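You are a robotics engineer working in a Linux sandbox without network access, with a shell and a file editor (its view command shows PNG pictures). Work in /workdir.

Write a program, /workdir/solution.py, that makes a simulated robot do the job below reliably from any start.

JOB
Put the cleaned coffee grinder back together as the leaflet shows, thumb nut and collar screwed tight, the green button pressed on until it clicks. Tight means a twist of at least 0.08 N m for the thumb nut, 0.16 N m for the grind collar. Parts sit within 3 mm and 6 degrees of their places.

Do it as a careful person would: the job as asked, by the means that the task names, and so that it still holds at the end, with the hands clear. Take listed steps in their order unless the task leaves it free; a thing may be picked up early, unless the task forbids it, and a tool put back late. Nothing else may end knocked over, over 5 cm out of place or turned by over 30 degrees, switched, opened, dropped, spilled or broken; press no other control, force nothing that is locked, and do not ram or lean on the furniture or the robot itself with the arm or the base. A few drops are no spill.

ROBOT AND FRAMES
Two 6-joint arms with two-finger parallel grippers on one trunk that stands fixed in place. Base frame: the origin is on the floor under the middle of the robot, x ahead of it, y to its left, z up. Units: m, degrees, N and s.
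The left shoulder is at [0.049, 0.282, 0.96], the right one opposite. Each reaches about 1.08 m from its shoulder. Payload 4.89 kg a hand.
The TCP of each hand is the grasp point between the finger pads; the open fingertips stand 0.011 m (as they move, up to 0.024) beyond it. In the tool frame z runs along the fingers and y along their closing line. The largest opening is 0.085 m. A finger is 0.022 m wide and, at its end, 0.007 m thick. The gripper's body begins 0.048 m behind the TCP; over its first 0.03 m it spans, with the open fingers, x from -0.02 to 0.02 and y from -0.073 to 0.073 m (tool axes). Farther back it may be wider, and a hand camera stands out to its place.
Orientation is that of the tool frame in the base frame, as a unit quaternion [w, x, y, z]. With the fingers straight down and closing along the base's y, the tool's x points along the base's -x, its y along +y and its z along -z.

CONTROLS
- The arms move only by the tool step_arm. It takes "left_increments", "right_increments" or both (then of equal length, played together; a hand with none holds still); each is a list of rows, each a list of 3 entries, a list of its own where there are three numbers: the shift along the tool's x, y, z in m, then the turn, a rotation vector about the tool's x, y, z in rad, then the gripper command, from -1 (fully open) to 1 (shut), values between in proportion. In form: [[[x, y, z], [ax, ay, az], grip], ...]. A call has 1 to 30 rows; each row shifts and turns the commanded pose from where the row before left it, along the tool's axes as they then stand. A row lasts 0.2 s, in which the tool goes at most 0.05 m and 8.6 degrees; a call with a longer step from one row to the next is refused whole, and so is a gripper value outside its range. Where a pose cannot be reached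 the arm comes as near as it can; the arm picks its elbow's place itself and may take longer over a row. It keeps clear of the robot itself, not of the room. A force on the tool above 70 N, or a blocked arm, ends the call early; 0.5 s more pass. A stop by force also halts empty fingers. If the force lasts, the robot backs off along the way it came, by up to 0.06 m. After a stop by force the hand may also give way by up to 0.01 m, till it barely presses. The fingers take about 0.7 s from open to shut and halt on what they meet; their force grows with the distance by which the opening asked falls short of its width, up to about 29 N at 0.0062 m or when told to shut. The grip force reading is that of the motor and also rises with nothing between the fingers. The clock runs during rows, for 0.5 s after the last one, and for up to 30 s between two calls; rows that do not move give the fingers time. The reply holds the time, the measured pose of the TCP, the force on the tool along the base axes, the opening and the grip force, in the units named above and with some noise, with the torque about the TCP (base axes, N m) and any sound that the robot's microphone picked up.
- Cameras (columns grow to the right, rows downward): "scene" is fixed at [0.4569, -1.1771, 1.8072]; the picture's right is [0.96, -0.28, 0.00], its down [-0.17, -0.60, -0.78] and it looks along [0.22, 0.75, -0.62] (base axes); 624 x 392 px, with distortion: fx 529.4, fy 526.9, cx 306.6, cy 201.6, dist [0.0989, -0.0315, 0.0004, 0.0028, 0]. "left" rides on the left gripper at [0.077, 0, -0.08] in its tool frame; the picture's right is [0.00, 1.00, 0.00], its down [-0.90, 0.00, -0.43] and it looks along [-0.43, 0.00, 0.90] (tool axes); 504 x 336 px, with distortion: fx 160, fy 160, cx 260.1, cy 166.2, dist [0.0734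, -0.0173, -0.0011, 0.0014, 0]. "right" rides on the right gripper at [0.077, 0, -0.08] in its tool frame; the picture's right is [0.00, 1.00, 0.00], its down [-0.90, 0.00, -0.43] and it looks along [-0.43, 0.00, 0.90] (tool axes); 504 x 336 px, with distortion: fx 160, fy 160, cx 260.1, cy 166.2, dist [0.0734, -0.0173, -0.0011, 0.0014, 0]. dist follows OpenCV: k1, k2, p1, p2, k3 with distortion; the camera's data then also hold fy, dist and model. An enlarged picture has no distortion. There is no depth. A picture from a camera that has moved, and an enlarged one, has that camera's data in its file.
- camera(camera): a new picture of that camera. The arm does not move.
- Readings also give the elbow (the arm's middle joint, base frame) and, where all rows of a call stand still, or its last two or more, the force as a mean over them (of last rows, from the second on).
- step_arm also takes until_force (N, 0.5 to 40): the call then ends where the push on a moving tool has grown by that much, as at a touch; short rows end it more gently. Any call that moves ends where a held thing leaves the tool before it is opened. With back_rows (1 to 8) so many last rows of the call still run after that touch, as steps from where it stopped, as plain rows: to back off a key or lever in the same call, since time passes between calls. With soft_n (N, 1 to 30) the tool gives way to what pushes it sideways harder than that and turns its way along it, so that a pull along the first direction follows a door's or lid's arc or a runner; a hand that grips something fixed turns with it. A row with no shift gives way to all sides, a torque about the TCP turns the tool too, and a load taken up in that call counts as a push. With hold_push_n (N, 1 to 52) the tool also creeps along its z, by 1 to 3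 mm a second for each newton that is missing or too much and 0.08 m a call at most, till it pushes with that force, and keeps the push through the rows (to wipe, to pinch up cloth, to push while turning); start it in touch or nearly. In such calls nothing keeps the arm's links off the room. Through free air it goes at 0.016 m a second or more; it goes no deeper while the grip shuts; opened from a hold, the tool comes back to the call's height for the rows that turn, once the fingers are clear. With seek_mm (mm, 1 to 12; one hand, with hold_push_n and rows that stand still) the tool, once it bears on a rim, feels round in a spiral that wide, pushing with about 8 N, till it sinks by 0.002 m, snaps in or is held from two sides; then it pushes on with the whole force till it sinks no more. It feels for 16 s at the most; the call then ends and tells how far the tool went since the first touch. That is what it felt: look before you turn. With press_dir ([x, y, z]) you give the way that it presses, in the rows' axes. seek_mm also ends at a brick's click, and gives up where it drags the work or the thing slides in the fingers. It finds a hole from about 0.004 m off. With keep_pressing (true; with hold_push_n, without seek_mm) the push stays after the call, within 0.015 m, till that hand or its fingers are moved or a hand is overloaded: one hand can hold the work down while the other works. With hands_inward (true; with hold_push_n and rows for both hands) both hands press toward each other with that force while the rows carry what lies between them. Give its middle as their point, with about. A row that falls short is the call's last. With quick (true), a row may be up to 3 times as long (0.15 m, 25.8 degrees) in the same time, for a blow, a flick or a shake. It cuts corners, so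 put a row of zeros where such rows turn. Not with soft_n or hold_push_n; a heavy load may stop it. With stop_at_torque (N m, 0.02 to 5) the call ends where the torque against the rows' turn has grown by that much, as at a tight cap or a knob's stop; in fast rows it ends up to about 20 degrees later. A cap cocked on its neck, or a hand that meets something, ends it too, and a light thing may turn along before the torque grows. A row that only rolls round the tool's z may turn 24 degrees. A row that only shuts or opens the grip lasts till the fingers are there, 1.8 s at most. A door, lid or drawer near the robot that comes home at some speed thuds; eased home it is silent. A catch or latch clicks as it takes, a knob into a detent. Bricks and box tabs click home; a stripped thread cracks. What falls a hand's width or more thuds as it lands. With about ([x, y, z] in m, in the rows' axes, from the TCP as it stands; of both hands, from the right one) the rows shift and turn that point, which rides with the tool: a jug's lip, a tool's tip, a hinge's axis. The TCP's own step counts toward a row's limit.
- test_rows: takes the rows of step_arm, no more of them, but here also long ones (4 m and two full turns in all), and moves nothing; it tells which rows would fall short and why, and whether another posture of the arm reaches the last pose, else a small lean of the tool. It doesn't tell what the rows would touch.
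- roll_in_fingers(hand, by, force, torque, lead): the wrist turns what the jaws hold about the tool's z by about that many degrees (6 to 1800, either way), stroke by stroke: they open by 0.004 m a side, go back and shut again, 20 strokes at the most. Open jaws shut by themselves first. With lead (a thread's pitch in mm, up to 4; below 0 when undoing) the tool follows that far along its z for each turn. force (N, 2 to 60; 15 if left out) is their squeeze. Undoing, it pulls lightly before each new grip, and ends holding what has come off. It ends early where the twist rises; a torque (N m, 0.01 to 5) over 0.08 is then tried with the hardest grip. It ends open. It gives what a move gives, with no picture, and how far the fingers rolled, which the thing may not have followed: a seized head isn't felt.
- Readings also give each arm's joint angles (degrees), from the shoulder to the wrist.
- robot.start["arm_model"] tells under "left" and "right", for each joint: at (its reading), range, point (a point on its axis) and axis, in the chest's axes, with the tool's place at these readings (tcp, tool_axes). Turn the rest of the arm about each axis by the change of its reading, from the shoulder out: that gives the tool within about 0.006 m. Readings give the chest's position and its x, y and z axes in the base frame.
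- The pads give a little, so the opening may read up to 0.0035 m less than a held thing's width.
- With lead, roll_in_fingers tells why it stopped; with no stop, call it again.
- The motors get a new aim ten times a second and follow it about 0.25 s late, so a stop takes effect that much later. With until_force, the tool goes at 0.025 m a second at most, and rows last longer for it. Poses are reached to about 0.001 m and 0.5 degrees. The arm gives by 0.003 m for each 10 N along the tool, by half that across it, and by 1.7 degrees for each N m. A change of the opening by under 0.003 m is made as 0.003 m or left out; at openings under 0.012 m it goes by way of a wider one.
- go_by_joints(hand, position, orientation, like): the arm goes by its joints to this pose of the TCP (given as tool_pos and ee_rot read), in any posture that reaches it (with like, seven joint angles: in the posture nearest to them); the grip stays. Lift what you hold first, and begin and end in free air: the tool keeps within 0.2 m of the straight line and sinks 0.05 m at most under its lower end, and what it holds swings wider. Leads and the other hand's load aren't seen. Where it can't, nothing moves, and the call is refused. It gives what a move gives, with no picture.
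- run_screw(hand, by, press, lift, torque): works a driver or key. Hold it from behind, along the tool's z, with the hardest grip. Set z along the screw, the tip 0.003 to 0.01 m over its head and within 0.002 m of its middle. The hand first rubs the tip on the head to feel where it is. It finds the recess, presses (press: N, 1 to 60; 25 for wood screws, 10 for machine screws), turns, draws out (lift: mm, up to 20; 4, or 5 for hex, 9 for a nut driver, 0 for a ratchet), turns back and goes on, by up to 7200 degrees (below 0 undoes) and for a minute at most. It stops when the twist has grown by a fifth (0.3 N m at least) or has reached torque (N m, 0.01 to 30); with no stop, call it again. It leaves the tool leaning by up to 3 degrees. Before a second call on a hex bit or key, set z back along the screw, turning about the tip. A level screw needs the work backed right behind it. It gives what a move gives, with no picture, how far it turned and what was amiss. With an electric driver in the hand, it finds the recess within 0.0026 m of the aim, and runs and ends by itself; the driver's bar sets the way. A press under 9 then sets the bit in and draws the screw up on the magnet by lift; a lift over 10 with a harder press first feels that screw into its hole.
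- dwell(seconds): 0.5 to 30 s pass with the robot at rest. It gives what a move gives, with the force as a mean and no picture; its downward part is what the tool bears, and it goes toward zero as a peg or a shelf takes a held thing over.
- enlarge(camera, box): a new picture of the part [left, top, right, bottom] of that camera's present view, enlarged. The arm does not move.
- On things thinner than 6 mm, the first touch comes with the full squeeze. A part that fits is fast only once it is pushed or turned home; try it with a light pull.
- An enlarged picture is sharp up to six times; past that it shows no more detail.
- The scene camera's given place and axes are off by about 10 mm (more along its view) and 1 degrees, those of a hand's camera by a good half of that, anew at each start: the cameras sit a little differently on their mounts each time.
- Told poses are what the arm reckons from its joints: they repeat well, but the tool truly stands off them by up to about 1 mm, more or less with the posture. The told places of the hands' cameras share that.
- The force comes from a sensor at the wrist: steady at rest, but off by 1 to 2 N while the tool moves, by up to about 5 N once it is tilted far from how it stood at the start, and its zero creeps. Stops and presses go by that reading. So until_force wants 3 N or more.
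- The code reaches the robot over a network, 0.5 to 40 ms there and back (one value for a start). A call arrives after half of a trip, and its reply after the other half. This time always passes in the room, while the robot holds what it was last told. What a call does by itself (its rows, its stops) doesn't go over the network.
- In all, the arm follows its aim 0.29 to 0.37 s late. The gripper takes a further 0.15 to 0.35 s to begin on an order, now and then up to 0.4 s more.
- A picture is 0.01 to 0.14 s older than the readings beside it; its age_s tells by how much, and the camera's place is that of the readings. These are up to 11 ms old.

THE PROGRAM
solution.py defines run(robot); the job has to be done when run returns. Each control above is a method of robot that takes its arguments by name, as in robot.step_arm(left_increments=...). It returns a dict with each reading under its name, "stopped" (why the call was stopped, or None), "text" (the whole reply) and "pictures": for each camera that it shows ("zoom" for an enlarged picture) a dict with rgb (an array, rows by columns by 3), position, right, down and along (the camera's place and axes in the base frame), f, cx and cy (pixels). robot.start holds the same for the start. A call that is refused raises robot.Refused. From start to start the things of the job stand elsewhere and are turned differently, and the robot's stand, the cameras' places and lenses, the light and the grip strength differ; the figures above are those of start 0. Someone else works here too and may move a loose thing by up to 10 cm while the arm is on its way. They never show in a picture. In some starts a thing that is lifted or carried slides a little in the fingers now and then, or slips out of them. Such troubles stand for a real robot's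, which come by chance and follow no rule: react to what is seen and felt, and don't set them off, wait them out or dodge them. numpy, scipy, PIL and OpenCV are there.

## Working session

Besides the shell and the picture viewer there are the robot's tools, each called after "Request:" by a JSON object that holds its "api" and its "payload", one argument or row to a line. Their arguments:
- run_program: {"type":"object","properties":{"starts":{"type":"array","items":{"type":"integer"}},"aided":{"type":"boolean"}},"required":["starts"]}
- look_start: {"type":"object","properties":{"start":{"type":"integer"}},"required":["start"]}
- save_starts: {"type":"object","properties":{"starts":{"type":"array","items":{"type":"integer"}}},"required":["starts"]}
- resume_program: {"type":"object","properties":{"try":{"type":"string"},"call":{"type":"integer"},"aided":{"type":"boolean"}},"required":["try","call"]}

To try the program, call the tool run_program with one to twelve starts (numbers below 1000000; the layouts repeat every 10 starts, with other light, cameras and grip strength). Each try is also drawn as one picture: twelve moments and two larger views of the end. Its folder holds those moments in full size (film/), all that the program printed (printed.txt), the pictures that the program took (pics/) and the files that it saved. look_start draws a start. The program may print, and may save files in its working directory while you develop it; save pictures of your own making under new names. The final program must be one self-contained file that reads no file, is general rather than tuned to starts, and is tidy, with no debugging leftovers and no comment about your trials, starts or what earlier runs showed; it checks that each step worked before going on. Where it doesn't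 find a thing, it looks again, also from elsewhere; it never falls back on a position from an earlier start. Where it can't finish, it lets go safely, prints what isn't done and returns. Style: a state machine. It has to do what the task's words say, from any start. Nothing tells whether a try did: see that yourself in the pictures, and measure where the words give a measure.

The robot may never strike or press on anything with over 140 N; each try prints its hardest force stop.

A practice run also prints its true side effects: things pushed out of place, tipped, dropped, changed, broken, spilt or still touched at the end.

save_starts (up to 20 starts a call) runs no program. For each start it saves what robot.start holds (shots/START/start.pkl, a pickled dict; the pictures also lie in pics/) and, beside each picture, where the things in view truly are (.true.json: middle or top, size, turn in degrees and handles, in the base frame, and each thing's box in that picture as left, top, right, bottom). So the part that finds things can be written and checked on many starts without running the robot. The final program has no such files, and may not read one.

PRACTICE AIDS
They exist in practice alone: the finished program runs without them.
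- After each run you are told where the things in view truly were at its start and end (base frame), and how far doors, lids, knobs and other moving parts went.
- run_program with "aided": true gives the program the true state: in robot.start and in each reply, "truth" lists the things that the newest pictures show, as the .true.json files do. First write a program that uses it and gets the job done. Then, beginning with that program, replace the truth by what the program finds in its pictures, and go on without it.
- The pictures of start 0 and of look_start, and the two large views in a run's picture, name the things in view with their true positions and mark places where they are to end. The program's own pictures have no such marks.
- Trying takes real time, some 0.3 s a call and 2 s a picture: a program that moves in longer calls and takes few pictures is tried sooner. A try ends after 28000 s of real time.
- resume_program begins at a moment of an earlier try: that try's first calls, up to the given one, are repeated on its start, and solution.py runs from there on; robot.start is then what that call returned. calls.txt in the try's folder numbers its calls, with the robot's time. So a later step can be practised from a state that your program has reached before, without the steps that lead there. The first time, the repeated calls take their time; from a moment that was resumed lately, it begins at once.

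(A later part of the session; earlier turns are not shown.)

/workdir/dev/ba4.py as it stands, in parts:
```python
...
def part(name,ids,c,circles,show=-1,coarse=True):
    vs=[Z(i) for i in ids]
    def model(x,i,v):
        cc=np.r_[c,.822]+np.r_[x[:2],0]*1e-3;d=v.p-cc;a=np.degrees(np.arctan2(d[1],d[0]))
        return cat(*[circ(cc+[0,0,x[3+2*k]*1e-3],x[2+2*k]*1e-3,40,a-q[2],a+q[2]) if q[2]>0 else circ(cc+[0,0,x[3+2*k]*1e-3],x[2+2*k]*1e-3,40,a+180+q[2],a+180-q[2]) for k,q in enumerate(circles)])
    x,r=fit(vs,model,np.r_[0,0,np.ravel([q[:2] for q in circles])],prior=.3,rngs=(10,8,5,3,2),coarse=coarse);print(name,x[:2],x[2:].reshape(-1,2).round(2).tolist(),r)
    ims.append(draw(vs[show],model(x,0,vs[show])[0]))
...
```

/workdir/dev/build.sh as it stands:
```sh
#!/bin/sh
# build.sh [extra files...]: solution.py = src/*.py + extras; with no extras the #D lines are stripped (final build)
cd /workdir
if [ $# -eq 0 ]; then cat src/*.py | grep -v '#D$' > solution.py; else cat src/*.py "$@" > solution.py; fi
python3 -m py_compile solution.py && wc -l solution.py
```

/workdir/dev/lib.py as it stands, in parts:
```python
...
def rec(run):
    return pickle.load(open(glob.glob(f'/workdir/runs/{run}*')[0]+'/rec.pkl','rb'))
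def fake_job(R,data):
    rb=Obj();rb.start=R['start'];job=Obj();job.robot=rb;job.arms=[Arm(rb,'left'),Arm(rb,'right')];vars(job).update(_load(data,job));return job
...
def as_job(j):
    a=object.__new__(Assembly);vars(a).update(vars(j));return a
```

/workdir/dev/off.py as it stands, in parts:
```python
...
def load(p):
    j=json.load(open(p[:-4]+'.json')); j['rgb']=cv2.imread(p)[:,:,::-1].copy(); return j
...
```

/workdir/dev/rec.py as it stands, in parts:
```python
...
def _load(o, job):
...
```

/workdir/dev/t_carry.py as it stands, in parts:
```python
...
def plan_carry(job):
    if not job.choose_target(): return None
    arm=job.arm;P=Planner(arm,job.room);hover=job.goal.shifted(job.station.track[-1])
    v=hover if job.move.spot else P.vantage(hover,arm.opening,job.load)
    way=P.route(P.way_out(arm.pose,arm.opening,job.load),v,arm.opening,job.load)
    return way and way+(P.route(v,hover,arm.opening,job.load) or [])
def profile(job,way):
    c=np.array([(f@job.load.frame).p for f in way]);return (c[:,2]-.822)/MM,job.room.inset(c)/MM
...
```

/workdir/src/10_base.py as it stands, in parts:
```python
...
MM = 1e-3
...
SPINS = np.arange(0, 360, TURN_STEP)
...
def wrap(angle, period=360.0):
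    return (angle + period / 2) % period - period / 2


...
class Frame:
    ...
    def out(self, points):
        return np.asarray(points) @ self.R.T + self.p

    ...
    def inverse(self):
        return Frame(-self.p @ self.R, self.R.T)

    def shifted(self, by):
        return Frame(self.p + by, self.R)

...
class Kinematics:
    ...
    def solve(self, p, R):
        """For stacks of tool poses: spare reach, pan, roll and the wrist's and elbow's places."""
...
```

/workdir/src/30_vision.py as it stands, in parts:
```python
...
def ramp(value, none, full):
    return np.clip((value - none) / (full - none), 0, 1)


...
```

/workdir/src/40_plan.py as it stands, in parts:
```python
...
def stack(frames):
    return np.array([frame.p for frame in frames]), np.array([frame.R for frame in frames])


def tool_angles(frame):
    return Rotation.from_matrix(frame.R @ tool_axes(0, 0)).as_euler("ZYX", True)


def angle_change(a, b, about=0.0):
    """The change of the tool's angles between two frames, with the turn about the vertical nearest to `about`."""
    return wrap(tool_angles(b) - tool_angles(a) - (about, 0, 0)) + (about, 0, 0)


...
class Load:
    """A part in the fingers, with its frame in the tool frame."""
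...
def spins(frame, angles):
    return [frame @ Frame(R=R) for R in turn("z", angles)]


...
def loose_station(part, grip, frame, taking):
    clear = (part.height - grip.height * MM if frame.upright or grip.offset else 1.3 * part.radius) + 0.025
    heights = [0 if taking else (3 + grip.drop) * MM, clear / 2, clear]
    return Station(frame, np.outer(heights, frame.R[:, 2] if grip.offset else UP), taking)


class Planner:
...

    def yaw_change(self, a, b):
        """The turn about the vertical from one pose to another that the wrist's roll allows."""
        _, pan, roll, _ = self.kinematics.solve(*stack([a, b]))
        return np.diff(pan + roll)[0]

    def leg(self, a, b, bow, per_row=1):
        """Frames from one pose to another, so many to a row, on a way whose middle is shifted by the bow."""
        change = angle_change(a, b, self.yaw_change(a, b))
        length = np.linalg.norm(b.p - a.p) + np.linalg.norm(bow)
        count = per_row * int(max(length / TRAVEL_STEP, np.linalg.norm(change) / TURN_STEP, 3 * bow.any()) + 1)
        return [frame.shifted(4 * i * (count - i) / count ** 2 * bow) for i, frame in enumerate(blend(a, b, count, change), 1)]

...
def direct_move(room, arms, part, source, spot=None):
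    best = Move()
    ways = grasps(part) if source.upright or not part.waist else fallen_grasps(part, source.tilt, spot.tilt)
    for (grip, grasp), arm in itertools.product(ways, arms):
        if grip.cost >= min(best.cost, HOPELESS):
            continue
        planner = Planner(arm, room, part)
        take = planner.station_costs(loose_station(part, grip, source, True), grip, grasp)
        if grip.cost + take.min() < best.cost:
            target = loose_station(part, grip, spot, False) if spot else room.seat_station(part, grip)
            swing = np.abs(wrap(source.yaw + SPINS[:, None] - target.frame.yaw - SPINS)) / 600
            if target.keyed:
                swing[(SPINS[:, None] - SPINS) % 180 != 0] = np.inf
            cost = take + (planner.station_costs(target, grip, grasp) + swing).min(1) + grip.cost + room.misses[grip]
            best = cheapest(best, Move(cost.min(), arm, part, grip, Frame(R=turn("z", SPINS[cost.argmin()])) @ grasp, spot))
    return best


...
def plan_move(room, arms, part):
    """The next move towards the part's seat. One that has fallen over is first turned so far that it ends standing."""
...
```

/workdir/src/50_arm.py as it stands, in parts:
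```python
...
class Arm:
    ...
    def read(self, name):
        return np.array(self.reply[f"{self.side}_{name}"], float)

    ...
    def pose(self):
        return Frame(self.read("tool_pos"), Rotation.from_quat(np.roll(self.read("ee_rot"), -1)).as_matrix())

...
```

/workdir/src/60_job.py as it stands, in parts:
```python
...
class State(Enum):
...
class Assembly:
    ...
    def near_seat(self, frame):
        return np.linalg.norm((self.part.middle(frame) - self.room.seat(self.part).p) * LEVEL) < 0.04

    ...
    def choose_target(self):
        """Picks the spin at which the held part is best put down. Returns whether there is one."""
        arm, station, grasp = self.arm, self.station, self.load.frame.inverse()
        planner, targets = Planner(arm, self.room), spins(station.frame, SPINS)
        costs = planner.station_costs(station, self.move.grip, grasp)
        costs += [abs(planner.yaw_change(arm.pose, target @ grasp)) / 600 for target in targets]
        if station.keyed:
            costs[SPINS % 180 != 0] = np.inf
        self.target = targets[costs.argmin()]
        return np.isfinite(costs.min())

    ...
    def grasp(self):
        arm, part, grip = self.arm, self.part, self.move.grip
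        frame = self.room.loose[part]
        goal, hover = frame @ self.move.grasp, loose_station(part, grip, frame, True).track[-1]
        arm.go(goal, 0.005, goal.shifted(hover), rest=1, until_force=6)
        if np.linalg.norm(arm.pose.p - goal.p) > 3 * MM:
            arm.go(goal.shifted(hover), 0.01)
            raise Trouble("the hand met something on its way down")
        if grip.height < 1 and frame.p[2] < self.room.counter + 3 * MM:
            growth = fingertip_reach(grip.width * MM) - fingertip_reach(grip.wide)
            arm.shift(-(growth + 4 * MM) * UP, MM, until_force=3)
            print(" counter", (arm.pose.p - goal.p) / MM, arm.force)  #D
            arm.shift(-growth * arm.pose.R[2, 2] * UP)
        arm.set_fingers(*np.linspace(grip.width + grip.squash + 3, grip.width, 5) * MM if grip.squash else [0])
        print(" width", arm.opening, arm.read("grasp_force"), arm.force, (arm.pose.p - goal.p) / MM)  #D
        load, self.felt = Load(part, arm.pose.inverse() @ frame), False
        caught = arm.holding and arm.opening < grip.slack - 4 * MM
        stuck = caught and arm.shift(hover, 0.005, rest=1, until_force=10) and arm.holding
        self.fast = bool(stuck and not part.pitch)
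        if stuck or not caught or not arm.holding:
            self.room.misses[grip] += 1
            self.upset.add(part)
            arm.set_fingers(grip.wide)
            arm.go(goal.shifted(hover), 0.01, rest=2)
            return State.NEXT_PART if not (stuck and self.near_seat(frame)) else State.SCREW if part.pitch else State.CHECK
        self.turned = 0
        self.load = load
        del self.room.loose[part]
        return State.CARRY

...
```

```bash
cd /workdir && cat > dev/t_carry2.py <<'E'
"""replans every recorded PLAN state with the present code, and rates the carry"""
from t_carry import *
from multiprocessing import Pool
def one(d):
    R=pickle.load(open(d+'/rec.pkl','rb'));out=[];SS=R['saves']
    for k,S in enumerate(SS):
        if S[0]!='plan' or [s[0] for s in SS[k+1:k+3]]!=['approach','grasp']: continue
        job=fake_job(R,S[2])
        for arm,a in zip(job.arms,S[3]): vars(arm).update(lib._load(a,job))
        job=as_job(job);room=job.room;t=time.process_time()
        m=job.move=plan_move(room,job.arms,job.part);t=time.process_time()-t
        if not m.arm: continue
        f=room.loose.pop(job.part);pose=(f@m.grasp).shifted(loose_station(job.part,m.grip,f,True).track[-1]);a=m.arm
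        a.reply=dict(a.reply,**{a.side+'_tool_pos':pose.p,a.side+'_ee_rot':np.roll(Rotation.from_matrix(pose.R).as_quat(),1),a.side+'_grip_width':m.grip.width*MM})
        job.load=Load(job.part,m.grasp.inverse());way=plan_carry(job)
        h,i=profile(job,way) if way else (np.zeros(1),np.zeros(1))
        out.append(dict(s=d.split('start')[-1],n=S[4],part=job.part.name,arm=a.side,ang=tool_angles(pose).round(),end=way and tool_angles(way[-1]).round(),w=m.grip.width,cost=round(float(m.cost),2),spot=bool(m.spot),rows=len(way or []),h=round(h.max()),inset=round(i.min()),t=round(t,1)))
    return out
if __name__=='__main__':
    D=sorted(sum([glob.glob(f'/workdir/runs/{p}') for p in sys.argv[2:]],[]))
    O=sum(Pool(os.cpu_count()).map(one,D,1),[]);pickle.dump(O,open(sys.argv[1],'wb'))
    print(len(O),'rows',np.percentile([o['rows'] for o in O],[50,90,97,100]),'mean',np.mean([o['rows'] for o in O]),'cpu',sum(o['t'] for o in O))
    for o in O:
        if o['rows']>28 or not o['rows'] or o['inset']<15: print(*o.values())
E
cd dev; nproc; time OMP_NUM_THREADS=1 python3 t_carry2.py /tmp/c_old.pkl '063*' '064*' '068*' '070*' | grep -v '^ ' | cut -c1-200
```

```text
2
400 rows [13.   19.   28.03 64.  ] mean 14.48 cpu 215.6
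142 427 ring burr left [89. 30.  0.] [-177.   30.    0.] 42.5 1.32 False 62 346 -83 0.2
145 60 grounds cup right [ 22. -10.   0.] [165. -10.   0.] 55 1.61 False 29 194 200 0.2
147 60 grounds cup left [150.  20.   0.] [-155.   20.    0.] 55 0.64 False 55 306 68 0.0
152 257 ring burr left [89. 30.  0.] [-177.   30.    0.] 42.5 1.32 False 62 345 -81 0.2
157 59 grounds cup left [150.  20.   0.] [-156.   20.    0.] 55 0.64 False 55 309 68 0.0
162 282 ring burr left [89. 30. -0.] [-177.   30.    0.] 42.5 1.32 False 62 345 -82 0.2
162 445 finger guard right [-172.   20.    0.] [-147.   20.    0.] 14 2.06 False 64 323 -51 0.2
165 60 grounds cup right [ 22. -10.   0.] [165. -10.   0.] 55 1.59 False 29 194 199 0.2
167 60 grounds cup left [150.  20.   0.] [-155.   20.   -0.] 55 0.64 False 55 308 67 0.0
168 221 grounds cup left [-172.    0.    0.] [-166.    0.    0.] 55 2.11 False 60 192 104 0.3
175 59 grounds cup right [ 22. -10.   0.] [165. -10.   0.] 55 1.58 False 29 197 209 0.2
187 59 grounds cup left [150.  20.   0.] [-155.   20.    0.] 55 0.64 False 55 309 69 0.0
187 211 grounds cup left [-168.   52.    0.] None 55 5.04 True 0 0 0 8.8
real	7m18.599s
user	12m11.120s
sys	0m0.581s
```

```bash
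cd /workdir && python3 - <<'E'
import sys; sys.path.insert(0,'dev'); from sub import *
sub(40,'''    def yaw_change(self, a, b):
        """The turn about the vertical from one pose to another that the wrist's roll allows."""
        _, pan, roll, _ = self.kinematics.solve(*stack([a, b]))
        return np.diff(pan + roll)[0]
''','''    def windings(self, frames, grasp=Frame()):
        """How far the joints have turned the hand about the vertical at each frame. The wrist's roll has its stops."""
        _, pan, roll, _ = self.kinematics.solve(*stack([frame @ grasp for frame in frames]))
        return pan + roll

    def swing_costs(self, sources, targets, grasp):
        """The cost of turning a held part from each of some frames to each of some others."""
        swing = np.abs(self.windings(sources, grasp)[:, None] - self.windings(targets, grasp))
        return swing / 600 + 3 * ramp(swing, 120, 300)
''')
sub(40,"change = angle_change(a, b, self.yaw_change(a, b))","change = angle_change(a, b, np.diff(self.windings([a, b]))[0])")
sub(40,"            swing = np.abs(wrap(source.yaw + SPINS[:, None] - target.frame.yaw - SPINS)) / 600\n","            swing = planner.swing_costs(spins(source, SPINS), spins(target.frame, SPINS), grasp)\n")
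sub(60,"        costs += [abs(planner.yaw_change(arm.pose, target @ grasp)) / 600 for target in targets]\n","        costs += planner.swing_costs([arm.pose @ self.load.frame], targets, grasp)[0]\n")
E
grep -n "yaw_change" src/*.py; sed -n 55,95p src/10_base.py; cd dev; time OMP_NUM_THREADS=1 python3 t_carry2.py /tmp/c_new.pkl '063*' '064*' '068*' '070*' | grep -v '^ ' | cut -c1-200
```

```text
@dataclass
class Frame:
    p: np.ndarray = field(default_factory=lambda: np.zeros(3))
    R: np.ndarray = field(default_factory=lambda: np.eye(3))

    def __matmul__(self, other):
        return Frame(self.out(other.p), self.R @ other.R)

    def out(self, points):
        return np.asarray(points) @ self.R.T + self.p

    def into(self, points):
        return (np.asarray(points) - self.p) @ self.R

    def inverse(self):
        return Frame(-self.p @ self.R, self.R.T)

    def shifted(self, by):
        return Frame(self.p + by, self.R)

    def swung(self, centre, angle):
        """Turned about the vertical through a point."""
        return Frame(centre, turn("z", angle)) @ Frame(-centre) @ self

    def nudged(self, change):
        """Shifted by change[:3] (mm) and turned by change[3:] (degrees), in the outer axes."""
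        spin = Rotation.from_rotvec(np.radians(change[3:])).as_matrix()
        return Frame(self.p + change[:3] * MM, spin @ self.R)

    @property
    def yaw(self):
        return float(heading(self.R[:, 0]))

    @property
    def tilt(self):
        return float(np.degrees(np.arccos(np.clip(self.R[2, 2], -1, 1))))

    @property
    def upright(self):
        return self.tilt < 25
400 rows [13. 18. 20. 26.] mean 13.455 cpu 218.1
187 211 grounds cup left [-168.   52.    0.] None 55 5.16 True 0 0 0 9.1
real	6m44.124s
user	11m7.013s
sys	0m0.579s
```

```bash
cd /workdir && python3 - <<'E'
import pickle,numpy as np
A=pickle.load(open('/tmp/c_old.pkl','rb'));B=pickle.load(open('/tmp/c_new.pkl','rb'));seen=set()
for a,b in zip(A,B):
    if a['arm']!=b['arm'] or abs(a['ang']-b['ang']).max()>8 or a['w']!=b['w']:
        k=(a['s'][-1],a['part'],tuple(b['ang'].round(-1)))
        if k in seen: continue
        seen.add(k);print(a['s'],a['n'],a['part'],*[f"{o['arm']} {o['ang'][:2]}->{o['end'] is not None and o['end'][0]} w{o['w']} c{o['cost']} {'>' if o['spot'] else ''} {o['rows']}/{o['h']}/{o['inset']} |" for o in (a,b)])
print()
import collections
for p in dict.fromkeys(b['part'] for b in B):
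    X=np.array([(b['rows'],b['h'],b['inset']) for b in B if b['part']==p and b['rows']]);print(p,np.percentile(X,[10,50,90],axis=0).T.round().tolist())
E
awk '/\[19[0-9]\]/{f=1} f' runs/070_start187/log.txt | grep -v "^ seen" | cut -c1-200 | head -50
```

```text
133 29 green button left [-112.   10.]->-113.0 w22 c0.09  15/157/49 | right [-112.   10.]->-113.0 w22 c0.09  15/156/55 |
133 125 thumb nut right [22.  0.]->22.0 w19 c0.01  11/204/62 | right [60.  0.]->60.0 w19 c0.01  12/224/62 |
133 268 gasket left [105.  20.]->105.0 w36 c0.46  14/242/122 | left [120.  20.]->120.0 w36 c0.46  15/246/122 |
133 306 grind collar right [172.   0.]->172.0 w60 c0.02  10/226/29 | right [150.   0.]->150.0 w60 c0.02  10/226/29 |
133 369 bean hopper right [45.  0.]->45.0 w4 c0.01  10/260/96 | right [-120.    0.]->-120.0 w4 c0.01  9/226/96 |
133 414 hopper lid right [172.  10.]->-142.0 w21 c0.08  18/295/85 | right [-135.   10.]->-135.0 w21 c0.08  18/345/85 |
140 163 cone burr left [-112.    0.]->-114.0 w26.5 c0.02  9/222/64 | right [-75.   0.]->-77.0 w26.5 c0.02  9/222/60 |
140 281 ring burr left [-100.    0.]->-69.0 w42.5 c0.07  18/242/86 | left [87.  0.]->118.0 w42.5 c0.07  16/206/102 |
140 302 gasket left [-8.  0.]->-9.0 w36 c0.02  13/226/103 | left [120.   0.]->118.0 w36 c0.02  13/206/103 |
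140 324 grind collar left [0. 0.]->-2.0 w60 c0.02  14/226/103 | left [-120.    0.]->-122.0 w60 c0.02  15/226/72 |
140 406 finger guard left [-142.   10.]->-144.0 w14 c0.74  16/318/86 | left [98. 10.]->96.0 w14 c0.74  14/320/89 |
140 427 hopper lid right [-112.   10.]->-114.0 w21 c0.08  18/295/91 | right [-135.   10.]->-137.0 w21 c0.08  18/295/91 |
141 409 finger guard right [-128.   20.]->-130.0 w14 c1.81  14/327/70 | right [-112.   20.]->-115.0 w14 c1.81  14/326/70 |
142 104 cone burr right [158.  20.]->160.0 w26.5 c0.47  7/202/147 | right [172.  20.]->175.0 w26.5 c0.47  8/202/147 |
142 126 thumb nut right [-142.   20.]->-140.0 w19 c0.47  11/204/170 | right [-112.   20.]->-110.0 w19 c0.46  11/204/170 |
142 241 thumb nut right [  0. -20.]->-5.0 w19 c0.85  13/204/123 | right [ 68. -20.]->70.0 w19 c0.85  13/204/123 |
142 427 ring burr left [89. 30.]->-177.0 w42.5 c1.32  62/346/-83 | right [ -9. -30.]->85.0 w42.5 c1.89  18/243/199 |
142 550 bean hopper right [-142.   20.]->-139.0 w4 c0.47  11/276/102 | right [-112.   20.]->-109.0 w4 c0.47  10/226/102 |
142 571 finger guard left [0. 0.]->0.0 w14 c6.21 > 9/87/45 | left [22.  0.]->22.0 w14 c6.25 > 9/87/45 |
144 114 cone burr left [0. 0.]->1.0 w26.5 c0.02  13/222/198 | left [68.  0.]->68.0 w26.5 c0.02  13/222/198 |
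144 249 ring burr left [85.  0.]->8.0 w42.5 c0.14  15/226/68 | left [115.   0.]->38.0 w42.5 c0.14  15/206/68 |
144 269 gasket left [0. 0.]->1.0 w36 c0.02  12/240/47 | left [-112.    0.]->-112.0 w36 c0.02  12/246/47 |
144 291 grind collar left [-150.    0.]->-149.0 w60 c0.02  11/227/170 | left [15.  0.]->16.0 w60 c0.02  8/243/196 |
144 351 bean hopper left [90.  0.]->91.0 w4 c0.02  16/266/70 | left [-112.    0.]->-112.0 w4 c0.02  10/226/70 |
144 370 finger guard left [128.  10.]->128.0 w14 c0.74  11/323/144 | left [150.  10.]->151.0 w14 c0.74  12/326/144 |
145 60 grounds cup right [ 22. -10.]->165.0 w55 c1.61  29/194/200 | right [ 38. -10.]->158.0 w55 c1.75  24/90/230 |
145 328 bean hopper right [7. 0.]->7.0 w4 c0.01  11/226/94 | right [-30.   0.]->-30.0 w4 c0.01  16/260/94 |
145 347 finger guard right [165.  10.]->165.0 w14 c0.74  16/327/27 | right [-105.   10.]->-105.0 w14 c0.74  17/327/34 |
145 366 hopper lid right [0. 0.]->-1.0 w21 c0.02  15/295/74 | right [-120.    0.]->-121.0 w21 c0.02  16/345/74 |
146 268 ring burr left [139.  10.]->93.0 w42.5 c0.16  10/206/157 | left [-123.   10.]->-170.0 w42.5 c0.16  14/246/157 |
147 60 grounds cup left [150.  20.]->-155.0 w55 c0.64  55/306/68 | left [  0. -20.]->2.0 w55 c0.85  18/166/84 |
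147 392 bean hopper right [135.  20.]->138.0 w4 c0.47  12/264/77 | right [-97.  20.]->-95.0 w4 c0.47  10/245/77 |
147 411 finger guard left [0. 0.]->0.0 w14 c5.83 > 11/86/140 | left [38.  0.]->38.0 w14 c5.83 > 11/86/140 |
143 276 grind collar right [0. 0.]->-0.0 w60 c0.01  13/260/29 | right [60.  0.]->60.0 w60 c0.01  10/226/29 |
143 339 bean hopper right [-135.    0.]->-135.0 w4 c0.01  9/224/97 | right [60.  0.]->60.0 w4 c0.01  10/244/97 |
143 381 hopper lid right [172.  10.]->-142.0 w21 c0.08  18/295/85 | right [-112.   10.]->-112.0 w21 c0.08  18/295/85 |
148 82 paddle wheel left [57.  0.]->59.0 w41 c0.02  10/221/112 | left [-3.  0.]->-1.0 w41 c0.02  10/221/112 |
148 104 cone burr left [0. 0.]->-1.0 w26.5 c0.02  13/222/109 | left [-53.   0.]->-54.0 w26.5 c0.02  13/222/109 |
148 221 ring burr left [47.  0.]->6.0 w42.5 c0.08  12/243/113 | left [152.   0.]->111.0 w42.5 c0.08  10/205/113 |
148 241 gasket left [0. 0.]->-1.0 w36 c0.02  16/205/113 | left [-135.    0.]->-136.0 w36 c0.02  18/225/108 |
148 263 grind collar left [0. 0.]->-2.0 w60 c0.02  13/226/113 | left [120.   0.]->118.0 w60 c0.02  12/226/113 |
148 325 bean hopper left [-22.   0.]->-24.0 w4 c0.02  9/225/61 | left [60.  0.]->59.0 w4 c0.02  15/262/81 |
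148 363 hopper lid left [112.  30.]->111.0 w21 c1.17  24/335/38 | right [-128.   30.]->-129.0 w21 c1.17  14/295/44 |
149 147 paddle wheel left [-25.   0.]->-23.0 w41 c0.02  10/223/44 | left [-85.   0.]->-83.0 w41 c0.02  10/223/44 |
149 170 cone burr left [-53.   0.]->-52.0 w26.5 c0.01  14/222/118 | left [-82.   0.]->-82.0 w26.5 c0.01  14/222/118 |
149 288 ring burr left [36.  0.]->0.0 w42.5 c0.07  10/207/125 | left [-137.    0.]->-172.0 w42.5 c0.07  10/207/125 |
149 307 gasket left [-53.   0.]->-52.0 w36 c0.01  13/243/168 | left [135.   0.]->135.0 w36 c0.01  11/206/154 |
149 329 grind collar left [  0. -10.]->0.0 w60 c0.27  11/206/182 | left [-22. -10.]->-22.0 w60 c0.27  14/246/182 |
149 389 bean hopper left [7. 0.]->8.0 w4 c0.01  12/248/80 | left [53.  0.]->53.0 w4 c0.01  12/245/88 |
149 407 finger guard left [128.  10.]->128.0 w14 c0.74  14/326/127 | left [142.  10.]->143.0 w14 c0.74  14/327/132 |
150 113 cone burr left [0. 0.]->-2.0 w26.5 c0.02  9/222/66 | right [-120.    0.]->-122.0 w26.5 c0.02  9/222/62 |
150 134 thumb nut right [0. 0.]->-2.0 w19 c0.02  14/224/102 | right [135.   0.]->133.0 w19 c0.02  14/224/102 |
152 257 ring burr left [89. 30.]->-177.0 w42.5 c1.32  62/345/-81 | left [-91. -30.]->3.0 w42.5 c1.89  18/243/211 |
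152 305 grind collar left [120.  30.]->122.0 w60 c1.17  12/245/143 | left [135.  30.]->137.0 w60 c1.17  13/246/143 |
153 276 grind collar right [0. 0.]->-0.0 w60 c0.01  13/261/26 | right [-30.   0.]->-30.0 w60 c0.01  13/261/26 |
154 114 cone burr left [0. 0.]->1.0 w26.5 c0.02  13/220/197 | left [-135.    0.]->-134.0 w26.5 c0.02  13/220/197 |
154 252 ring burr left [86.  0.]->8.0 w42.5 c0.14  15/225/67 | left [154.   0.]->76.0 w42.5 c0.14  15/205/67 |
154 272 gasket left [90.  0.]->91.0 w36 c0.02  10/205/49 | left [150.   0.]->151.0 w36 c0.02  10/205/49 |
154 294 grind collar left [0. 0.]->0.0 w60 c0.01  8/242/199 | left [-112.    0.]->-112.0 w60 c0.01  11/225/179 |
154 357 bean hopper left [-158.    0.]->-157.0 w4 c0.02  9/224/74 | left [-142.    0.]->-142.0 w4 c0.02  9/224/74 |
154 398 finger guard left [128.  10.]->128.0 w14 c0.74  12/322/141 | left [-150.   10.]->-150.0 w14 c0.74  12/322/141 |
155 320 bean hopper right [0. 0.]->0.0 w4 c0.01  11/275/97 | right [-135.    0.]->-135.0 w4 c0.01  10/225/81 |
155 339 finger guard right [158.  10.]->157.0 w14 c0.74  16/327/28 | right [-112.   10.]->-113.0 w14 c0.74  17/327/28 |
155 358 hopper lid right [0. 0.]->-0.0 w21 c0.02  15/295/77 | right [120.   0.]->120.0 w21 c0.02  20/345/57 |
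156 70 green button left [-75.  10.]->-79.0 w22 c0.09  8/119/23 | right [-75.  10.]->-79.0 w22 c0.09  8/119/23 |
156 154 cone burr left [-30. -20.]->-26.0 w26.5 c0.85  12/243/200 | left [ -8. -20.]->-4.0 w26.5 c0.85  12/243/200 |
156 337 ring burr left [90. 48.]->45.0 w44 c5.09 > 17/124/131 | left [-120.   48.]->-135.0 w44 c5.08 > 16/124/106 |
156 392 ring burr left [-33. -10.]->-94.0 w42.5 c0.37  13/261/141 | left [ 19. -10.]->-41.0 w42.5 c0.37  14/227/141 |
156 410 gasket left [105.  10.]->101.0 w36 c0.08  12/226/174 | left [142.  10.]->146.0 w36 c0.08  12/226/174 |
157 59 grounds cup left [150.  20.]->-156.0 w55 c0.64  55/309/68 | left [ -8. -20.]->2.0 w55 c0.86  18/168/84 |
158 111 cone burr left [0. 0.]->-1.0 w26.5 c0.02  13/221/104 | left [-45.   0.]->-46.0 w26.5 c0.02  13/221/104 |
158 228 ring burr left [-103.    0.]->-143.0 w42.5 c0.08  13/245/107 | left [159.   0.]->119.0 w42.5 c0.08  10/205/112 |
158 248 gasket left [0. 0.]->-0.0 w36 c0.01  16/206/112 | left [-128.    0.]->-128.0 w36 c0.01  18/246/107 |
158 270 grind collar left [0. 0.]->-1.0 w60 c0.02  13/226/112 | left [135.   0.]->134.0 w60 c0.02  12/226/112 |
158 332 bean hopper left [75.  0.]->75.0 w4 c0.02  14/264/87 | left [-128.    0.]->-128.0 w4 c0.02  9/245/87 |
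160 160 thumb nut right [60.  0.]->58.0 w19 c0.02  16/244/98 | right [-120.    0.]->-122.0 w19 c0.02  14/224/98 |
160 262 ring burr left [-106.    0.]->-77.0 w42.5 c0.06  19/243/82 | left [66.  0.]->96.0 w42.5 c0.06  16/206/98 |
160 284 gasket left [-8.  0.]->-9.0 w36 c0.02  13/226/98 | left [-30.   0.]->-32.0 w36 c0.02  14/206/98 |
160 306 grind collar left [0. 0.]->-2.0 w60 c0.02  14/226/98 | left [-30.   0.]->-32.0 w60 c0.02  14/241/98 |
160 366 bean hopper right [120.   0.]->119.0 w4 c0.02  14/260/90 | right [142.   0.]->141.0 w4 c0.02  13/265/90 |
161 105 cone burr right [-120.   10.]->-122.0 w26.5 c0.08  12/203/44 | right [165.  10.]->163.0 w26.5 c0.08  11/203/40 |
162 445 finger guard right [-172.   20.]->-147.0 w14 c2.06  64/323/-51 | right [ 15. -20.]->18.0 w14 c2.2  13/317/100 |
163 290 grind collar right [0. 0.]->0.0 w60 c0.01  13/260/30 | right [142.   0.]->143.0 w60 c0.01  10/225/30 |
163 352 bean hopper right [45.  0.]->45.0 w4 c0.01  10/260/95 | right [-128.    0.]->-128.0 w4 c0.01  9/225/95 |
164 112 cone burr left [90.  0.]->91.0 w26.5 c0.02  13/222/201 | left [150.   0.]->151.0 w26.5 c0.02  13/222/201 |
164 246 ring burr left [86.  0.]->8.0 w42.5 c0.14  15/226/72 | left [101.   0.]->23.0 w42.5 c0.14  15/206/72 |
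164 266 gasket left [0. 0.]->1.0 w36 c0.02  12/239/51 | left [112.   0.]->113.0 w36 c0.02  10/206/51 |
165 178 grounds cup right [ 7. 10.]->7.0 w55 c2.24  24/275/73 | right [-22.  10.]->-23.0 w55 c2.24  19/251/73 |
165 245 thumb nut right [  0. -20.]->-0.0 w19 c0.85  8/204/36 | right [-45. -20.]->-45.0 w19 c0.85  8/204/36 |
165 472 bean hopper right [0. 0.]->-0.0 w4 c0.01  11/275/89 | right [-120.    0.]->-120.0 w4 c0.01  10/225/89 |
165 510 hopper lid right [-8.  0.]->-7.0 w21 c0.01  15/295/66 | right [-112.    0.]->-112.0 w21 c0.01  15/345/66 |
166 172 thumb nut left [90. 10.]->87.0 w19 c0.08  11/243/35 | left [128.  10.]->124.0 w19 c0.08  10/224/35 |
166 289 ring burr left [139.  10.]->94.0 w42.5 c0.15  11/206/153 | left [162.  10.]->117.0 w42.5 c0.15  11/206/153 |
166 343 ring burr left [ 34. -10.]->27.0 w42.5 c0.28  8/226/184 | left [-79. -10.]->-86.0 w42.5 c0.28  10/226/184 |
166 362 gasket left [105.  10.]->102.0 w36 c0.08  12/226/175 | left [90. 10.]->87.0 w36 c0.08  12/226/200 |
167 158 grounds cup left [  0. -20.]->2.0 w55 c0.85  14/149/72 | right [ 15. -20.]->17.0 w55 c0.85  17/152/72 |
167 497 finger guard left [0. 0.]->0.0 w14 c5.82 > 11/87/138 | left [22.  0.]->22.0 w14 c5.82 > 11/87/138 |
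168 221 grounds cup left [-172.    0.]->-166.0 w55 c2.11  60/192/104 | left [-128.    0.]->-166.0 w55 c2.17  21/157/104 |
168 249 paddle wheel left [-2.  0.]->-2.0 w41 c0.01  10/222/110 | left [-62.   0.]->-62.0 w41 c0.01  10/222/110 |
168 414 gasket left [0. 0.]->-1.0 w36 c0.02  16/206/112 | left [-53.   0.]->-54.0 w36 c0.02  18/246/112 |
168 436 grind collar left [0. 0.]->-1.0 w60 c0.02  13/226/112 | left [60.  0.]->59.0 w60 c0.02  12/226/112 |
168 522 finger guard left [22.  0.]->21.0 w14 c0.64  11/315/89 | left [-105.    0.]->-106.0 w14 c0.64  12/320/75 |
169 291 thumb nut left [0. 0.]->-2.0 w19 c0.02  8/224/79 | left [-75.   0.]->-77.0 w19 c0.02  8/204/79 |
169 418 ring burr left [-15.   0.]->-54.0 w42.5 c0.08  12/240/129 | left [-68.   0.]->-106.0 w42.5 c0.08  12/246/129 |
169 438 gasket left [-53.   0.]->-54.0 w36 c0.02  13/243/177 | left [-120.    0.]->-121.0 w36 c0.02  13/246/162 |
169 520 bean hopper left [15.  0.]->14.0 w4 c0.02  12/249/85 | left [-120.    0.]->-121.0 w4 c0.02  12/245/89 |
169 538 finger guard left [128.  10.]->126.0 w14 c0.74  13/324/132 | left [112.  10.]->111.0 w14 c0.74  13/320/123 |
169 557 hopper lid right [-172.   30.]->-129.0 w21 c1.17  19/295/90 | right [-128.   30.]->-129.0 w21 c1.17  19/295/90 |
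178 83 paddle wheel left [57.  0.]->59.0 w41 c0.02  10/222/114 | left [117.   0.]->119.0 w41 c0.02  10/222/114 |
178 245 ring burr left [32.  0.]->6.0 w42.5 c0.06  13/243/115 | left [130.   0.]->104.0 w42.5 c0.06  10/205/115 |
178 265 gasket left [0. 0.]->-1.0 w36 c0.02  16/205/115 | left [60.  0.]->59.0 w36 c0.02  14/205/115 |
178 287 grind collar left [0. 0.]->-1.0 w60 c0.02  13/226/115 | left [-135.    0.]->-136.0 w60 c0.02  15/226/110 |
178 347 bean hopper left [30.  0.]->29.0 w4 c0.02  11/224/78 | left [120.   0.]->119.0 w4 c0.02  16/291/75 |
178 365 bean hopper left [-90.   0.]->-91.0 w4 c0.02  8/224/69 | left [-53.   0.]->-54.0 w4 c0.02  10/224/66 |
178 384 finger guard left [-97.   0.]->-99.0 w14 c0.66  12/320/78 | left [22.  0.]->21.0 w14 c0.66  11/315/92 |
187 168 grounds cup left [  9. -22.]->0.0 w55 c4.37 > 8/159/37 | right [  9. -32.]->0.0 w55 c4.36 > 10/142/37 |
187 186 grounds cup left [ 10. -42.]->0.0 w55 c4.38 > 9/135/37 | right [ 10. -42.]->0.0 w55 c4.37 > 9/142/37 |
187 232 grounds cup left [ 12. -22.]->45.0 w55 c5.21 > 10/204/43 | right [ 12. -22.]->45.0 w55 c5.21 > 11/182/41 |

green button [[9.0, 14.0, 17.0], [115.0, 139.0, 184.0], [51.0, 84.0, 223.0]]
grounds cup [[9.0, 18.0, 24.0], [93.0, 162.0, 212.0], [37.0, 80.0, 198.0]]
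paddle wheel [[9.0, 10.0, 11.0], [202.0, 222.0, 242.0], [69.0, 138.0, 201.0]]
cone burr [[9.0, 11.0, 17.0], [202.0, 222.0, 242.0], [59.0, 113.0, 198.0]]
thumb nut [[8.0, 12.0, 14.0], [202.0, 204.0, 224.0], [36.0, 84.0, 156.0]]
ring burr [[10.0, 15.0, 18.0], [205.0, 234.0, 256.0], [100.0, 134.0, 170.0]]
gasket [[12.0, 12.0, 16.0], [206.0, 246.0, 247.0], [91.0, 125.0, 177.0]]
grind collar [[9.0, 13.0, 18.0], [226.0, 234.0, 246.0], [30.0, 124.0, 195.0]]
bean hopper [[9.0, 10.0, 15.0], [225.0, 244.0, 288.0], [74.0, 88.0, 102.0]]
finger guard [[9.0, 13.0, 16.0], [87.0, 318.0, 326.0], [43.0, 120.0, 150.0]]
hopper lid [[14.0, 18.0, 20.0], [294.0, 295.0, 345.0], [50.0, 86.0, 100.0]]
[190] grasp  width 0.0 27.1 [ 0.42 -0.18 -0.25] [ 0.66 -0.03 -0.54]
[194] next_part [194] plan ==== grounds cup left [-169.19   32.      0.  ] 55 -122.0 4.21 (array([0.66, 0.11, 0.85]), 90)
[194] approach  seen grounds cup [ 3.18 -3.48] 0.46
[199] grasp  width 0.0 28.4 [ 0.55 -0.08  0.2 ] [-0.25 -0.05  0.05]
[203] next_part [203] plan ==== grounds cup left [-168.4   42.     0. ] 55 -132.0 4.22 (array([0.66, 0.11, 0.85]), 90)
[203] approach  seen grounds cup [2.72 1.73] 0.5
[207] grasp  width 0.0 28.6 [ 0.5  -0.82 -0.06] [ 0.79 -0.41  0.06]
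[211] next_part [211] plan ==== grounds cup left [-167.97   52.      0.  ] 55 -142.0 5.04 (array([0.7 , 0.16, 0.85]), 90)
[211] approach  seen grounds cup [2.92 2.72] 0.59
[215] grasp  width 0.0 25.1 [ 0.8  -0.07 -0.53] [ 0.7  -0.15  0.42]
[219] next_part [219] plan ==== grounds cup left [ 11.61 -32.     0.  ] 55 122.0 5.21 (array([0.66, 0.11, 0.85]), 90)
[219] approach  seen grounds cup [-2.08 -0.15] 0.46
[224] grasp  width 0.0 28.0 [ 0.41 -0.87 -0.14] [ 0.31  0.41 -0.25]
[228] next_part [228] plan ==== grounds cup left [ 11.86 -42.     0.  ] 55 132.0 5.22 (array([0.66, 0.11, 0.85]), 90)
[228] approach  seen grounds cup [-4.16 -3.53] 0.45
[232] plan ==== grounds cup left [ 12.38 -22.    -0.  ] 55 112.0 5.21 (array([0.66, 0.11, 0.85]), 90)
[232] approach  seen grounds cup [-3.12 -2.9 ] 0.41
[236] grasp  width 0.0 25.1 [ 0.37 -0.06  0.27] [-0.01  0.77 -0.18]
[240] next_part [240] plan ==== grounds cup left [-168.05   32.      0.  ] 55 -122.0 5.21 (array([0.66, 0.11, 0.85]), 90)
[240] approach  seen grounds cup [3.33 2.03] 0.46
[245] grasp  width 0.0 28.1 [-0.91 -0.34  0.41] [ 0.78 -0.24 -0.15]
[249] next_part [249] plan ==== grounds cup left [-168.98   42.      0.  ] 55 -132.0 5.23 (array([0.66, 0.11, 0.85]), 90)
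[249] approach  seen grounds cup [3.28 0.83] 0.49
[253] grasp  width 0.0 23.9 [-0.51 -0.06  0.04] [ 0.18 -0.11 -0.44]
[257] next_part [257] plan ==== grounds cup left [ 10.68 -42.     0.  ] 55 132.0 5.23 (array([0.66, 0.11, 0.85]), 90)
[257] approach  seen grounds cup [-2.79 -0.6 ] 0.46
[262] grasp  width 0.0 28.0 [0.07 0.56 0.03] [ 0.63  0.03 -0.04]
[266] next_part [266] plan ==== grounds cup left [ 10.21 -22.     0.  ] 55 112.0 5.52 (array([0.66, 0.11, 0.85]), 90)
[266] approach  seen grounds cup [ 1.69 -3.72] 0.44
[270] grasp  width 0.0 28.0 [-0.16 -0.01  0.4 ] [-0.32  0.19 -0.51]
[274] next_part [274] give_up [274] finish Not done: still to be fitted are grounds cup, paddle wheel, cone burr, thumb nut, ring burr, gasket, grind collar, bean hopper, finger guard, hopper lid.
```

```bash
cd /workdir && awk '/\[81\]/{f=1} /\[190\]/{f=0} f' runs/070_start187/log.txt | grep -v "^ seen" | cut -c1-170 | head -64
```

```text
[81] search  seen hopper lid [ 0.75 -0.45] 0.88
 lies grounds cup 90/19:0.63 180/0:0.61 90/30:0.59 0/0:0.50 90/-153:0.48
 lies grounds cup 90/14:0.64 90/30:0.64 180/0:0.62 0/0:0.45 90/-147:0.44
 lies grounds cup 90/155:0.64 90/31:0.63 90/33:0.61 180/0:0.59 0/0:0.44
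 lies grounds cup 90/-80:0.75 90/-80:0.75 180/0:0.65 90/40:0.63 0/0:0.56
 lies grounds cup 90/-81:0.94 90/-81:0.92 90/48:0.75 0/0:0.57 180/0:0.55
 lies grounds cup 90/100:0.77 90/100:0.77 90/-82:0.67 180/0:0.57 0/0:0.43
 lies grounds cup 90/-81:0.81 90/-82:0.79 180/0:0.58 90/100:0.57 0/0:0.45
 lies grounds cup 180/0:0.70 90/-71:0.59 90/-90:0.57 90/91:0.57 0/0:0.41
 lies grounds cup 90/10:0.78 90/8:0.75 0/0:0.63 180/0:0.63 90/-172:0.50
 lies grounds cup 90/101:0.92 90/101:0.92 90/-77:0.81 180/0:0.68 0/0:0.52
 lies grounds cup 90/100:0.76 90/100:0.76 90/-42:0.47 0/0:0.43 180/0:0.33
 lies grounds cup 90/6:0.80 90/-23:0.70 90/-111:0.66 180/0:0.62 0/0:0.42
 lies grounds cup 90/-167:0.70 90/-167:0.70 90/15:0.67 180/0:0.66 0/0:0.56
 lies grounds cup 180/0:0.44 90/-66:0.43 90/-66:0.43 90/117:0.40 0/0:0.38
 lies grounds cup 90/-79:0.79 90/102:0.50 90/-88:0.49 180/0:0.49 0/0:0.32
 lies grounds cup 90/9:0.73 90/150:0.50 90/19:0.40 0/0:0.35 180/0:0.34
 lies grounds cup 90/-169:0.63 90/11:0.62 0/0:0.57 90/75:0.47 180/0:0.45
 lies grounds cup 90/-170:0.64 90/10:0.54 0/0:0.53 90/74:0.47 180/0:0.46
 lies grounds cup 90/14:0.95 90/8:0.86 0/0:0.77 180/0:0.66 90/-159:0.65
 lies grounds cup 90/10:0.87 90/8:0.87 90/-160:0.83 0/0:0.82 180/0:0.74
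missing ['grounds cup']
[118] search  lies grounds cup 90/-3:0.90 90/54:0.79 0/0:0.76 180/0:0.75 90/-77:0.74
 lies grounds cup 90/3:0.93 0/0:0.85 180/0:0.77 90/108:0.71 90/108:0.71
 lies grounds cup 90/-3:1.01 90/-114:0.72 90/-71:0.65 180/0:0.36 0/0:0.30
missing []
[131] next_part [131] inspect  lies grounds cup 90/-80:0.57 90/-80:0.52 180/0:0.36 90/69:0.33 0/0:0.31
 truly [ 751.74 -551.85  823.15] 90
[137] search  lies grounds cup 90/10:0.84 180/0:0.73 90/6:0.72 90/153:0.63 0/0:0.46
 lies grounds cup 90/9:0.82 180/0:0.63 90/18:0.60 90/-169:0.56 0/0:0.54
 lies grounds cup 90/9:0.81 90/10:0.78 90/148:0.77 180/0:0.71 0/0:0.50
 lies grounds cup 90/137:0.74 90/-57:0.74 90/-45:0.73 180/0:0.54 0/0:0.42
 lies grounds cup 90/-72:0.72 90/9:0.69 180/0:0.62 90/-89:0.56 0/0:0.42
 lies grounds cup 90/99:0.90 90/-80:0.89 90/-80:0.89 180/0:0.65 0/0:0.43
 lies grounds cup 90/132:1.18 90/-54:0.84 90/-30:0.73 0/0:0.58 180/0:0.47
 lies grounds cup 90/100:0.83 90/15:0.71 180/0:0.62 90/-168:0.49 0/0:0.38
 lies grounds cup 90/-77:0.74 90/7:0.62 180/0:0.57 90/-173:0.47 0/0:0.38
 lies grounds cup 90/99:0.73 90/5:0.51 180/0:0.49 0/0:0.37 90/-163:0.34
 lies grounds cup 90/10:0.84 90/7:0.76 180/0:0.59 90/-170:0.54 0/0:0.42
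 lies grounds cup 90/-162:0.75 90/-162:0.75 90/3:0.63 180/0:0.60 0/0:0.48
 lies grounds cup 90/99:0.67 90/90:0.58 180/0:0.46 90/-81:0.44 0/0:0.33
 lies grounds cup 90/100:0.73 90/-80:0.71 90/-80:0.71 180/0:0.37 0/0:0.21
 lies grounds cup 90/-22:0.57 90/89:0.53 90/92:0.49 180/0:0.48 0/0:0.34
 lies grounds cup 90/9:0.76 90/-170:0.68 90/18:0.59 180/0:0.48 0/0:0.47
 lies grounds cup 90/10:0.80 90/7:0.75 90/-172:0.71 0/0:0.48 180/0:0.39
 lies grounds cup 90/10:0.79 90/-172:0.63 90/18:0.57 0/0:0.54 180/0:0.31
 lies grounds cup 90/9:1.14 90/7:1.06 90/-171:0.74 0/0:0.68 180/0:0.67
missing []
[168] next_part [168] plan ==== grounds cup left [  9.47 -22.     0.  ] 55 112.0 4.37 (array([0.65, 0.13, 0.85]), 90)
[168] approach  seen grounds cup [-0.69  2.68] 0.44
[174] grasp  width 0.0 26.0 [ 0.56 -0.37  0.2 ] [-0.53 -0.46 -0.08]
[178] next_part [178] plan ==== grounds cup left [  9.69 -32.     0.  ] 55 122.0 4.37 (array([0.65, 0.13, 0.85]), 90)
[178] approach  seen grounds cup [-1.98  0.31] 0.43
[182] grasp  width 0.0 27.3 [ 0.02 -0.74  0.57] [ 0.41 -0.11  0.15]
[186] next_part [186] plan ==== grounds cup left [ 10.07 -42.     0.  ] 55 132.0 4.38 (array([0.65, 0.13, 0.85]), 90)
[186] approach  seen grounds cup [ 0.24 -3.6 ] 0.53
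```

```bash
cd /workdir && python3 - <<'E'
import sys; sys.path.insert(0,'dev'); from sub import *
sub(60,"return State.NEXT_PART if not (stuck and self.near_seat(frame)) else State.SCREW if part.pitch else State.CHECK","return State.NEXT_PART if not self.near_seat(frame) else State.SCREW if stuck and part.pitch else State.CHECK")
sub(40,'''        """The cost of turning a held part from each of some frames to each of some others."""
        swing = np.abs(self.windings(sources, grasp)[:, None] - self.windings(targets, grasp))
        return swing / 600 + 3 * ramp(swing, 120, 300)
''','''        """The cost of the wrist's turns to take a part from each of some frames to each of some others."""
        before, after = self.windings(sources, grasp)[:, None], self.windings(targets, grasp)
        return np.abs(before) / 6000 + np.abs(after - before) / 600 + 3 * ramp(np.abs(after - before), 120, 300)
''')
E
python3 - <<'E'
import glob,re
for f in sorted(glob.glob('/workdir/runs/06[348]_*/log.txt')):
    t=open(f).read();o=[]
    for m in re.finditer(r'screw  stroke (\w+) (\d+) \[([^\]]*)\](.*?)\] (check|next_part|recover)',t,re.S):
        b=m.group(4);turned=re.findall(r'turned (-?\d+)',b);st=len(re.findall('torque grew',b))
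        T=[[float(x) for x in l.split('[')[0].split('turned')[0].split()] for l in b.split('\n') if re.match(r'-?\d\.\d+ ',l)]
        o.append(f"{m.group(1)[0]} n{m.group(2)} lean {float(m.group(3).split()[1]):.0f} turned {turned[-1] if turned else None} stops {st} max {[max(x) for x in T]}")
    print(f[-11:-8],' | '.join(o))
E
```

```text
133 r n25 lean 0 turned 2149 stops 1 max [0.21] | r n25 lean 0 turned 710 stops 1 max [0.31]
140 r n25 lean 0 turned 2157 stops 1 max [0.17] | l n25 lean 0 turned 708 stops 1 max [0.3]
141 r n19 lean -20 turned 2155 stops 1 max [0.2] | r n19 lean -20 turned 706 stops 1 max [0.28]
142 r n15 lean -20 turned 2119 stops 1 max [0.28] | r n15 lean -20 turned 707 stops 1 max [0.28]
144 l n25 lean 0 turned 2163 stops 1 max [0.24] | l n25 lean 0 turned 708 stops 1 max [0.31]
145 r n25 lean 0 turned 2153 stops 1 max [0.16] | r n25 lean 0 turned 707 stops 1 max [0.28]
146 l n25 lean 0 turned 2147 stops 1 max [0.14] | l n25 lean 0 turned 706 stops 1 max [0.29]
147 r n15 lean -20 turned 2138 stops 1 max [0.17] | r n15 lean -20 turned 700 stops 1 max [0.32]
143 r n25 lean 0 turned 2154 stops 1 max [0.16] | r n25 lean 0 turned 710 stops 1 max [0.31]
148 l n25 lean 0 turned 2158 stops 1 max [0.15] | l n25 lean 0 turned 710 stops 1 max [0.3]
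149 l n25 lean 0 turned 2156 stops 1 max [0.39] | l n25 lean 0 turned 710 stops 1 max [0.3]
150 r n25 lean 0 turned 2162 stops 1 max [0.29] | l n25 lean 0 turned 709 stops 1 max [0.33]
151 r n19 lean -20 turned 2115 stops 4 max [-0.0, 0.02, 0.01, 0.18] | r n19 lean -20 turned 707 stops 1 max [0.33]
152 r n15 lean -20 turned 2142 stops 1 max [0.17] | r n15 lean -20 turned 707 stops 1 max [0.31]
153 r n25 lean 0 turned 2153 stops 1 max [0.17]
154 l n25 lean 0 turned 2166 stops 1 max [0.24] | l n25 lean 0 turned 708 stops 1 max [0.32]
155 r n25 lean 0 turned 2155 stops 1 max [0.16] | r n25 lean 0 turned 710 stops 1 max [0.3]
156 l n25 lean 0 turned 2152 stops 1 max [0.26] | l n25 lean 0 turned 709 stops 1 max [0.3]
157 r n15 lean -20 turned 2105 stops 1 max [0.28] | r n15 lean -20 turned 706 stops 1 max [0.36]
158 l n25 lean 0 turned 2159 stops 1 max [0.15] | l n25 lean 0 turned 710 stops 1 max [0.32]
160 r n25 lean 0 turned 2160 stops 1 max [0.29] | l n25 lean 0 turned 710 stops 1 max [0.31]
161 r n19 lean -20 turned 2161 stops 1 max [0.29] | r n19 lean -20 turned 706 stops 1 max [0.31]
162 r n15 lean -20 turned 2130 stops 1 max [0.16] | r n15 lean -20 turned 702 stops 1 max [0.35]
163 r n25 lean 0 turned 2152 stops 1 max [0.17] | r n25 lean 0 turned 710 stops 1 max [0.31]
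164 l n25 lean 0 turned 2166 stops 1 max [0.23] | l n25 lean 0 turned 708 stops 1 max [0.3]
165 r n25 lean 0 turned 2153 stops 1 max [0.14] | r n25 lean 0 turned 708 stops 1 max [0.28]
166 l n19 lean -10 turned 2158 stops 1 max [0.26] | l n25 lean 0 turned 710 stops 1 max [0.31]
167 r n15 lean -20 turned 2132 stops 1 max [0.33] | r n15 lean -20 turned 702 stops 1 max [0.32]
168 l n25 lean 0 turned 2161 stops 1 max [0.22] | l n25 lean 0 turned 707 stops 1 max [0.31]
169 l n25 lean 0 turned 2170 stops 1 max [0.31] | l n25 lean 0 turned 712 stops 1 max [0.3]
175 r n25 lean 0 turned 2169 stops 1 max [0.3] | r n25 lean 0 turned 719 stops 1 max [0.31]
178 l n25 lean 0 turned 2161 stops 1 max [0.21] | l n25 lean 0 turned 712 stops 1 max [0.31]
```

```bash
cd /workdir && dev/build.sh dev/rec.py && cd dev && OMP_NUM_THREADS=1 python3 t_carry2.py /tmp/c_new2.pkl '064_start14*' '064_start15[0-58]' '063_start14[67]' | grep -v '^ ' | cut -c1-200; python3 - <<'E'
import pickle
B=pickle.load(open('/tmp/c_new2.pkl','rb'));last=None
for b in B:
    if b['s']!=last: print('\n'+b['s'],end=' ');last=b['s']
    print(f"{b['arm'][0]}{b['ang'][0]:.0f}/{b['ang'][1]:.0f}:{b['rows']}",end=' ')
E
```

```text
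2288 solution.py
134 rows [13.   19.   23.01 25.  ] mean 13.567164179104477 cpu 29.6

146 l-83/10:8 l-142/20:19 r14/-30:10 l0/-20:12 l83/10:11 l-86/10:14 l83/10:12 l-22/-20:9 l53/0:14 l135/10:15 r-135/30:19 
147 r-97/10:14 l0/-20:18 r-112/20:15 r-135/10:9 r-142/10:11 r-86/10:14 l142/40:12 l128/30:15 r-97/20:10 l0/0:11 r-135/20:13 r-142/20:17 
143 r-112/10:15 l-158/20:18 r-140/20:10 r-60/10:9 r22/0:12 l131/20:13 l105/20:14 r0/0:13 r0/0:10 l135/20:14 r-105/10:18 
148 l120/10:11 l158/40:23 l-3/0:10 l0/0:13 r-120/20:11 l2/0:12 l0/0:16 l0/0:13 l-22/0:9 l-15/0:11 l120/30:24 
149 r-112/30:16 l-8/0:18 r-83/30:9 l-25/0:10 l0/0:14 r-112/20:14 l-2/0:11 l0/0:10 l0/-10:11 l7/0:12 l105/10:13 r-128/30:19 
150 l75/10:9 r-135/40:20 l2/0:10 r0/0:9 r0/0:14 l-3/0:16 l0/0:13 l0/0:14 r0/0:12 l98/10:14 r-90/10:18 r0/-10:18 
151 l-105/10:19 l-165/30:18 l105/20:9 r-112/10:12 r-120/10:11 l130/20:16 l135/20:12 l135/20:13 r158/10:13 l128/30:9 r165/20:12 r-128/20:18 
152 l-112/10:15 l-158/30:19 r-115/20:11 r158/20:8 r-112/20:11 r-9/-30:19 l128/40:12 l135/30:13 r-112/20:10 l0/0:9 r22/-20:13 r-135/30:20 
153 l-112/10:15 l-158/20:18 r-138/20:11 r-60/10:9 r22/0:12 l133/20:13 l105/20:14 r0/0:13 
154 l-97/10:17 l-142/20:10 l-29/-20:9 l0/0:13 r-128/40:15 l-4/0:16 l0/0:11 l0/0:8 l22/0:11 l120/10:12 l128/10:20 
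155 r105/0:10 r45/-10:25 r33/-10:11 r-120/30:18 r0/-20:8 r-22/10:18 l142/40:14 l128/30:18 r0/0:15 r-75/10:19 r0/0:15 
158 l90/10:9 l158/40:25 l-3/0:10 l0/0:13 r-120/20:11 l2/0:12 l0/0:16 l0/0:13 l-22/0:9 l-15/0:11 l120/30:24 
```

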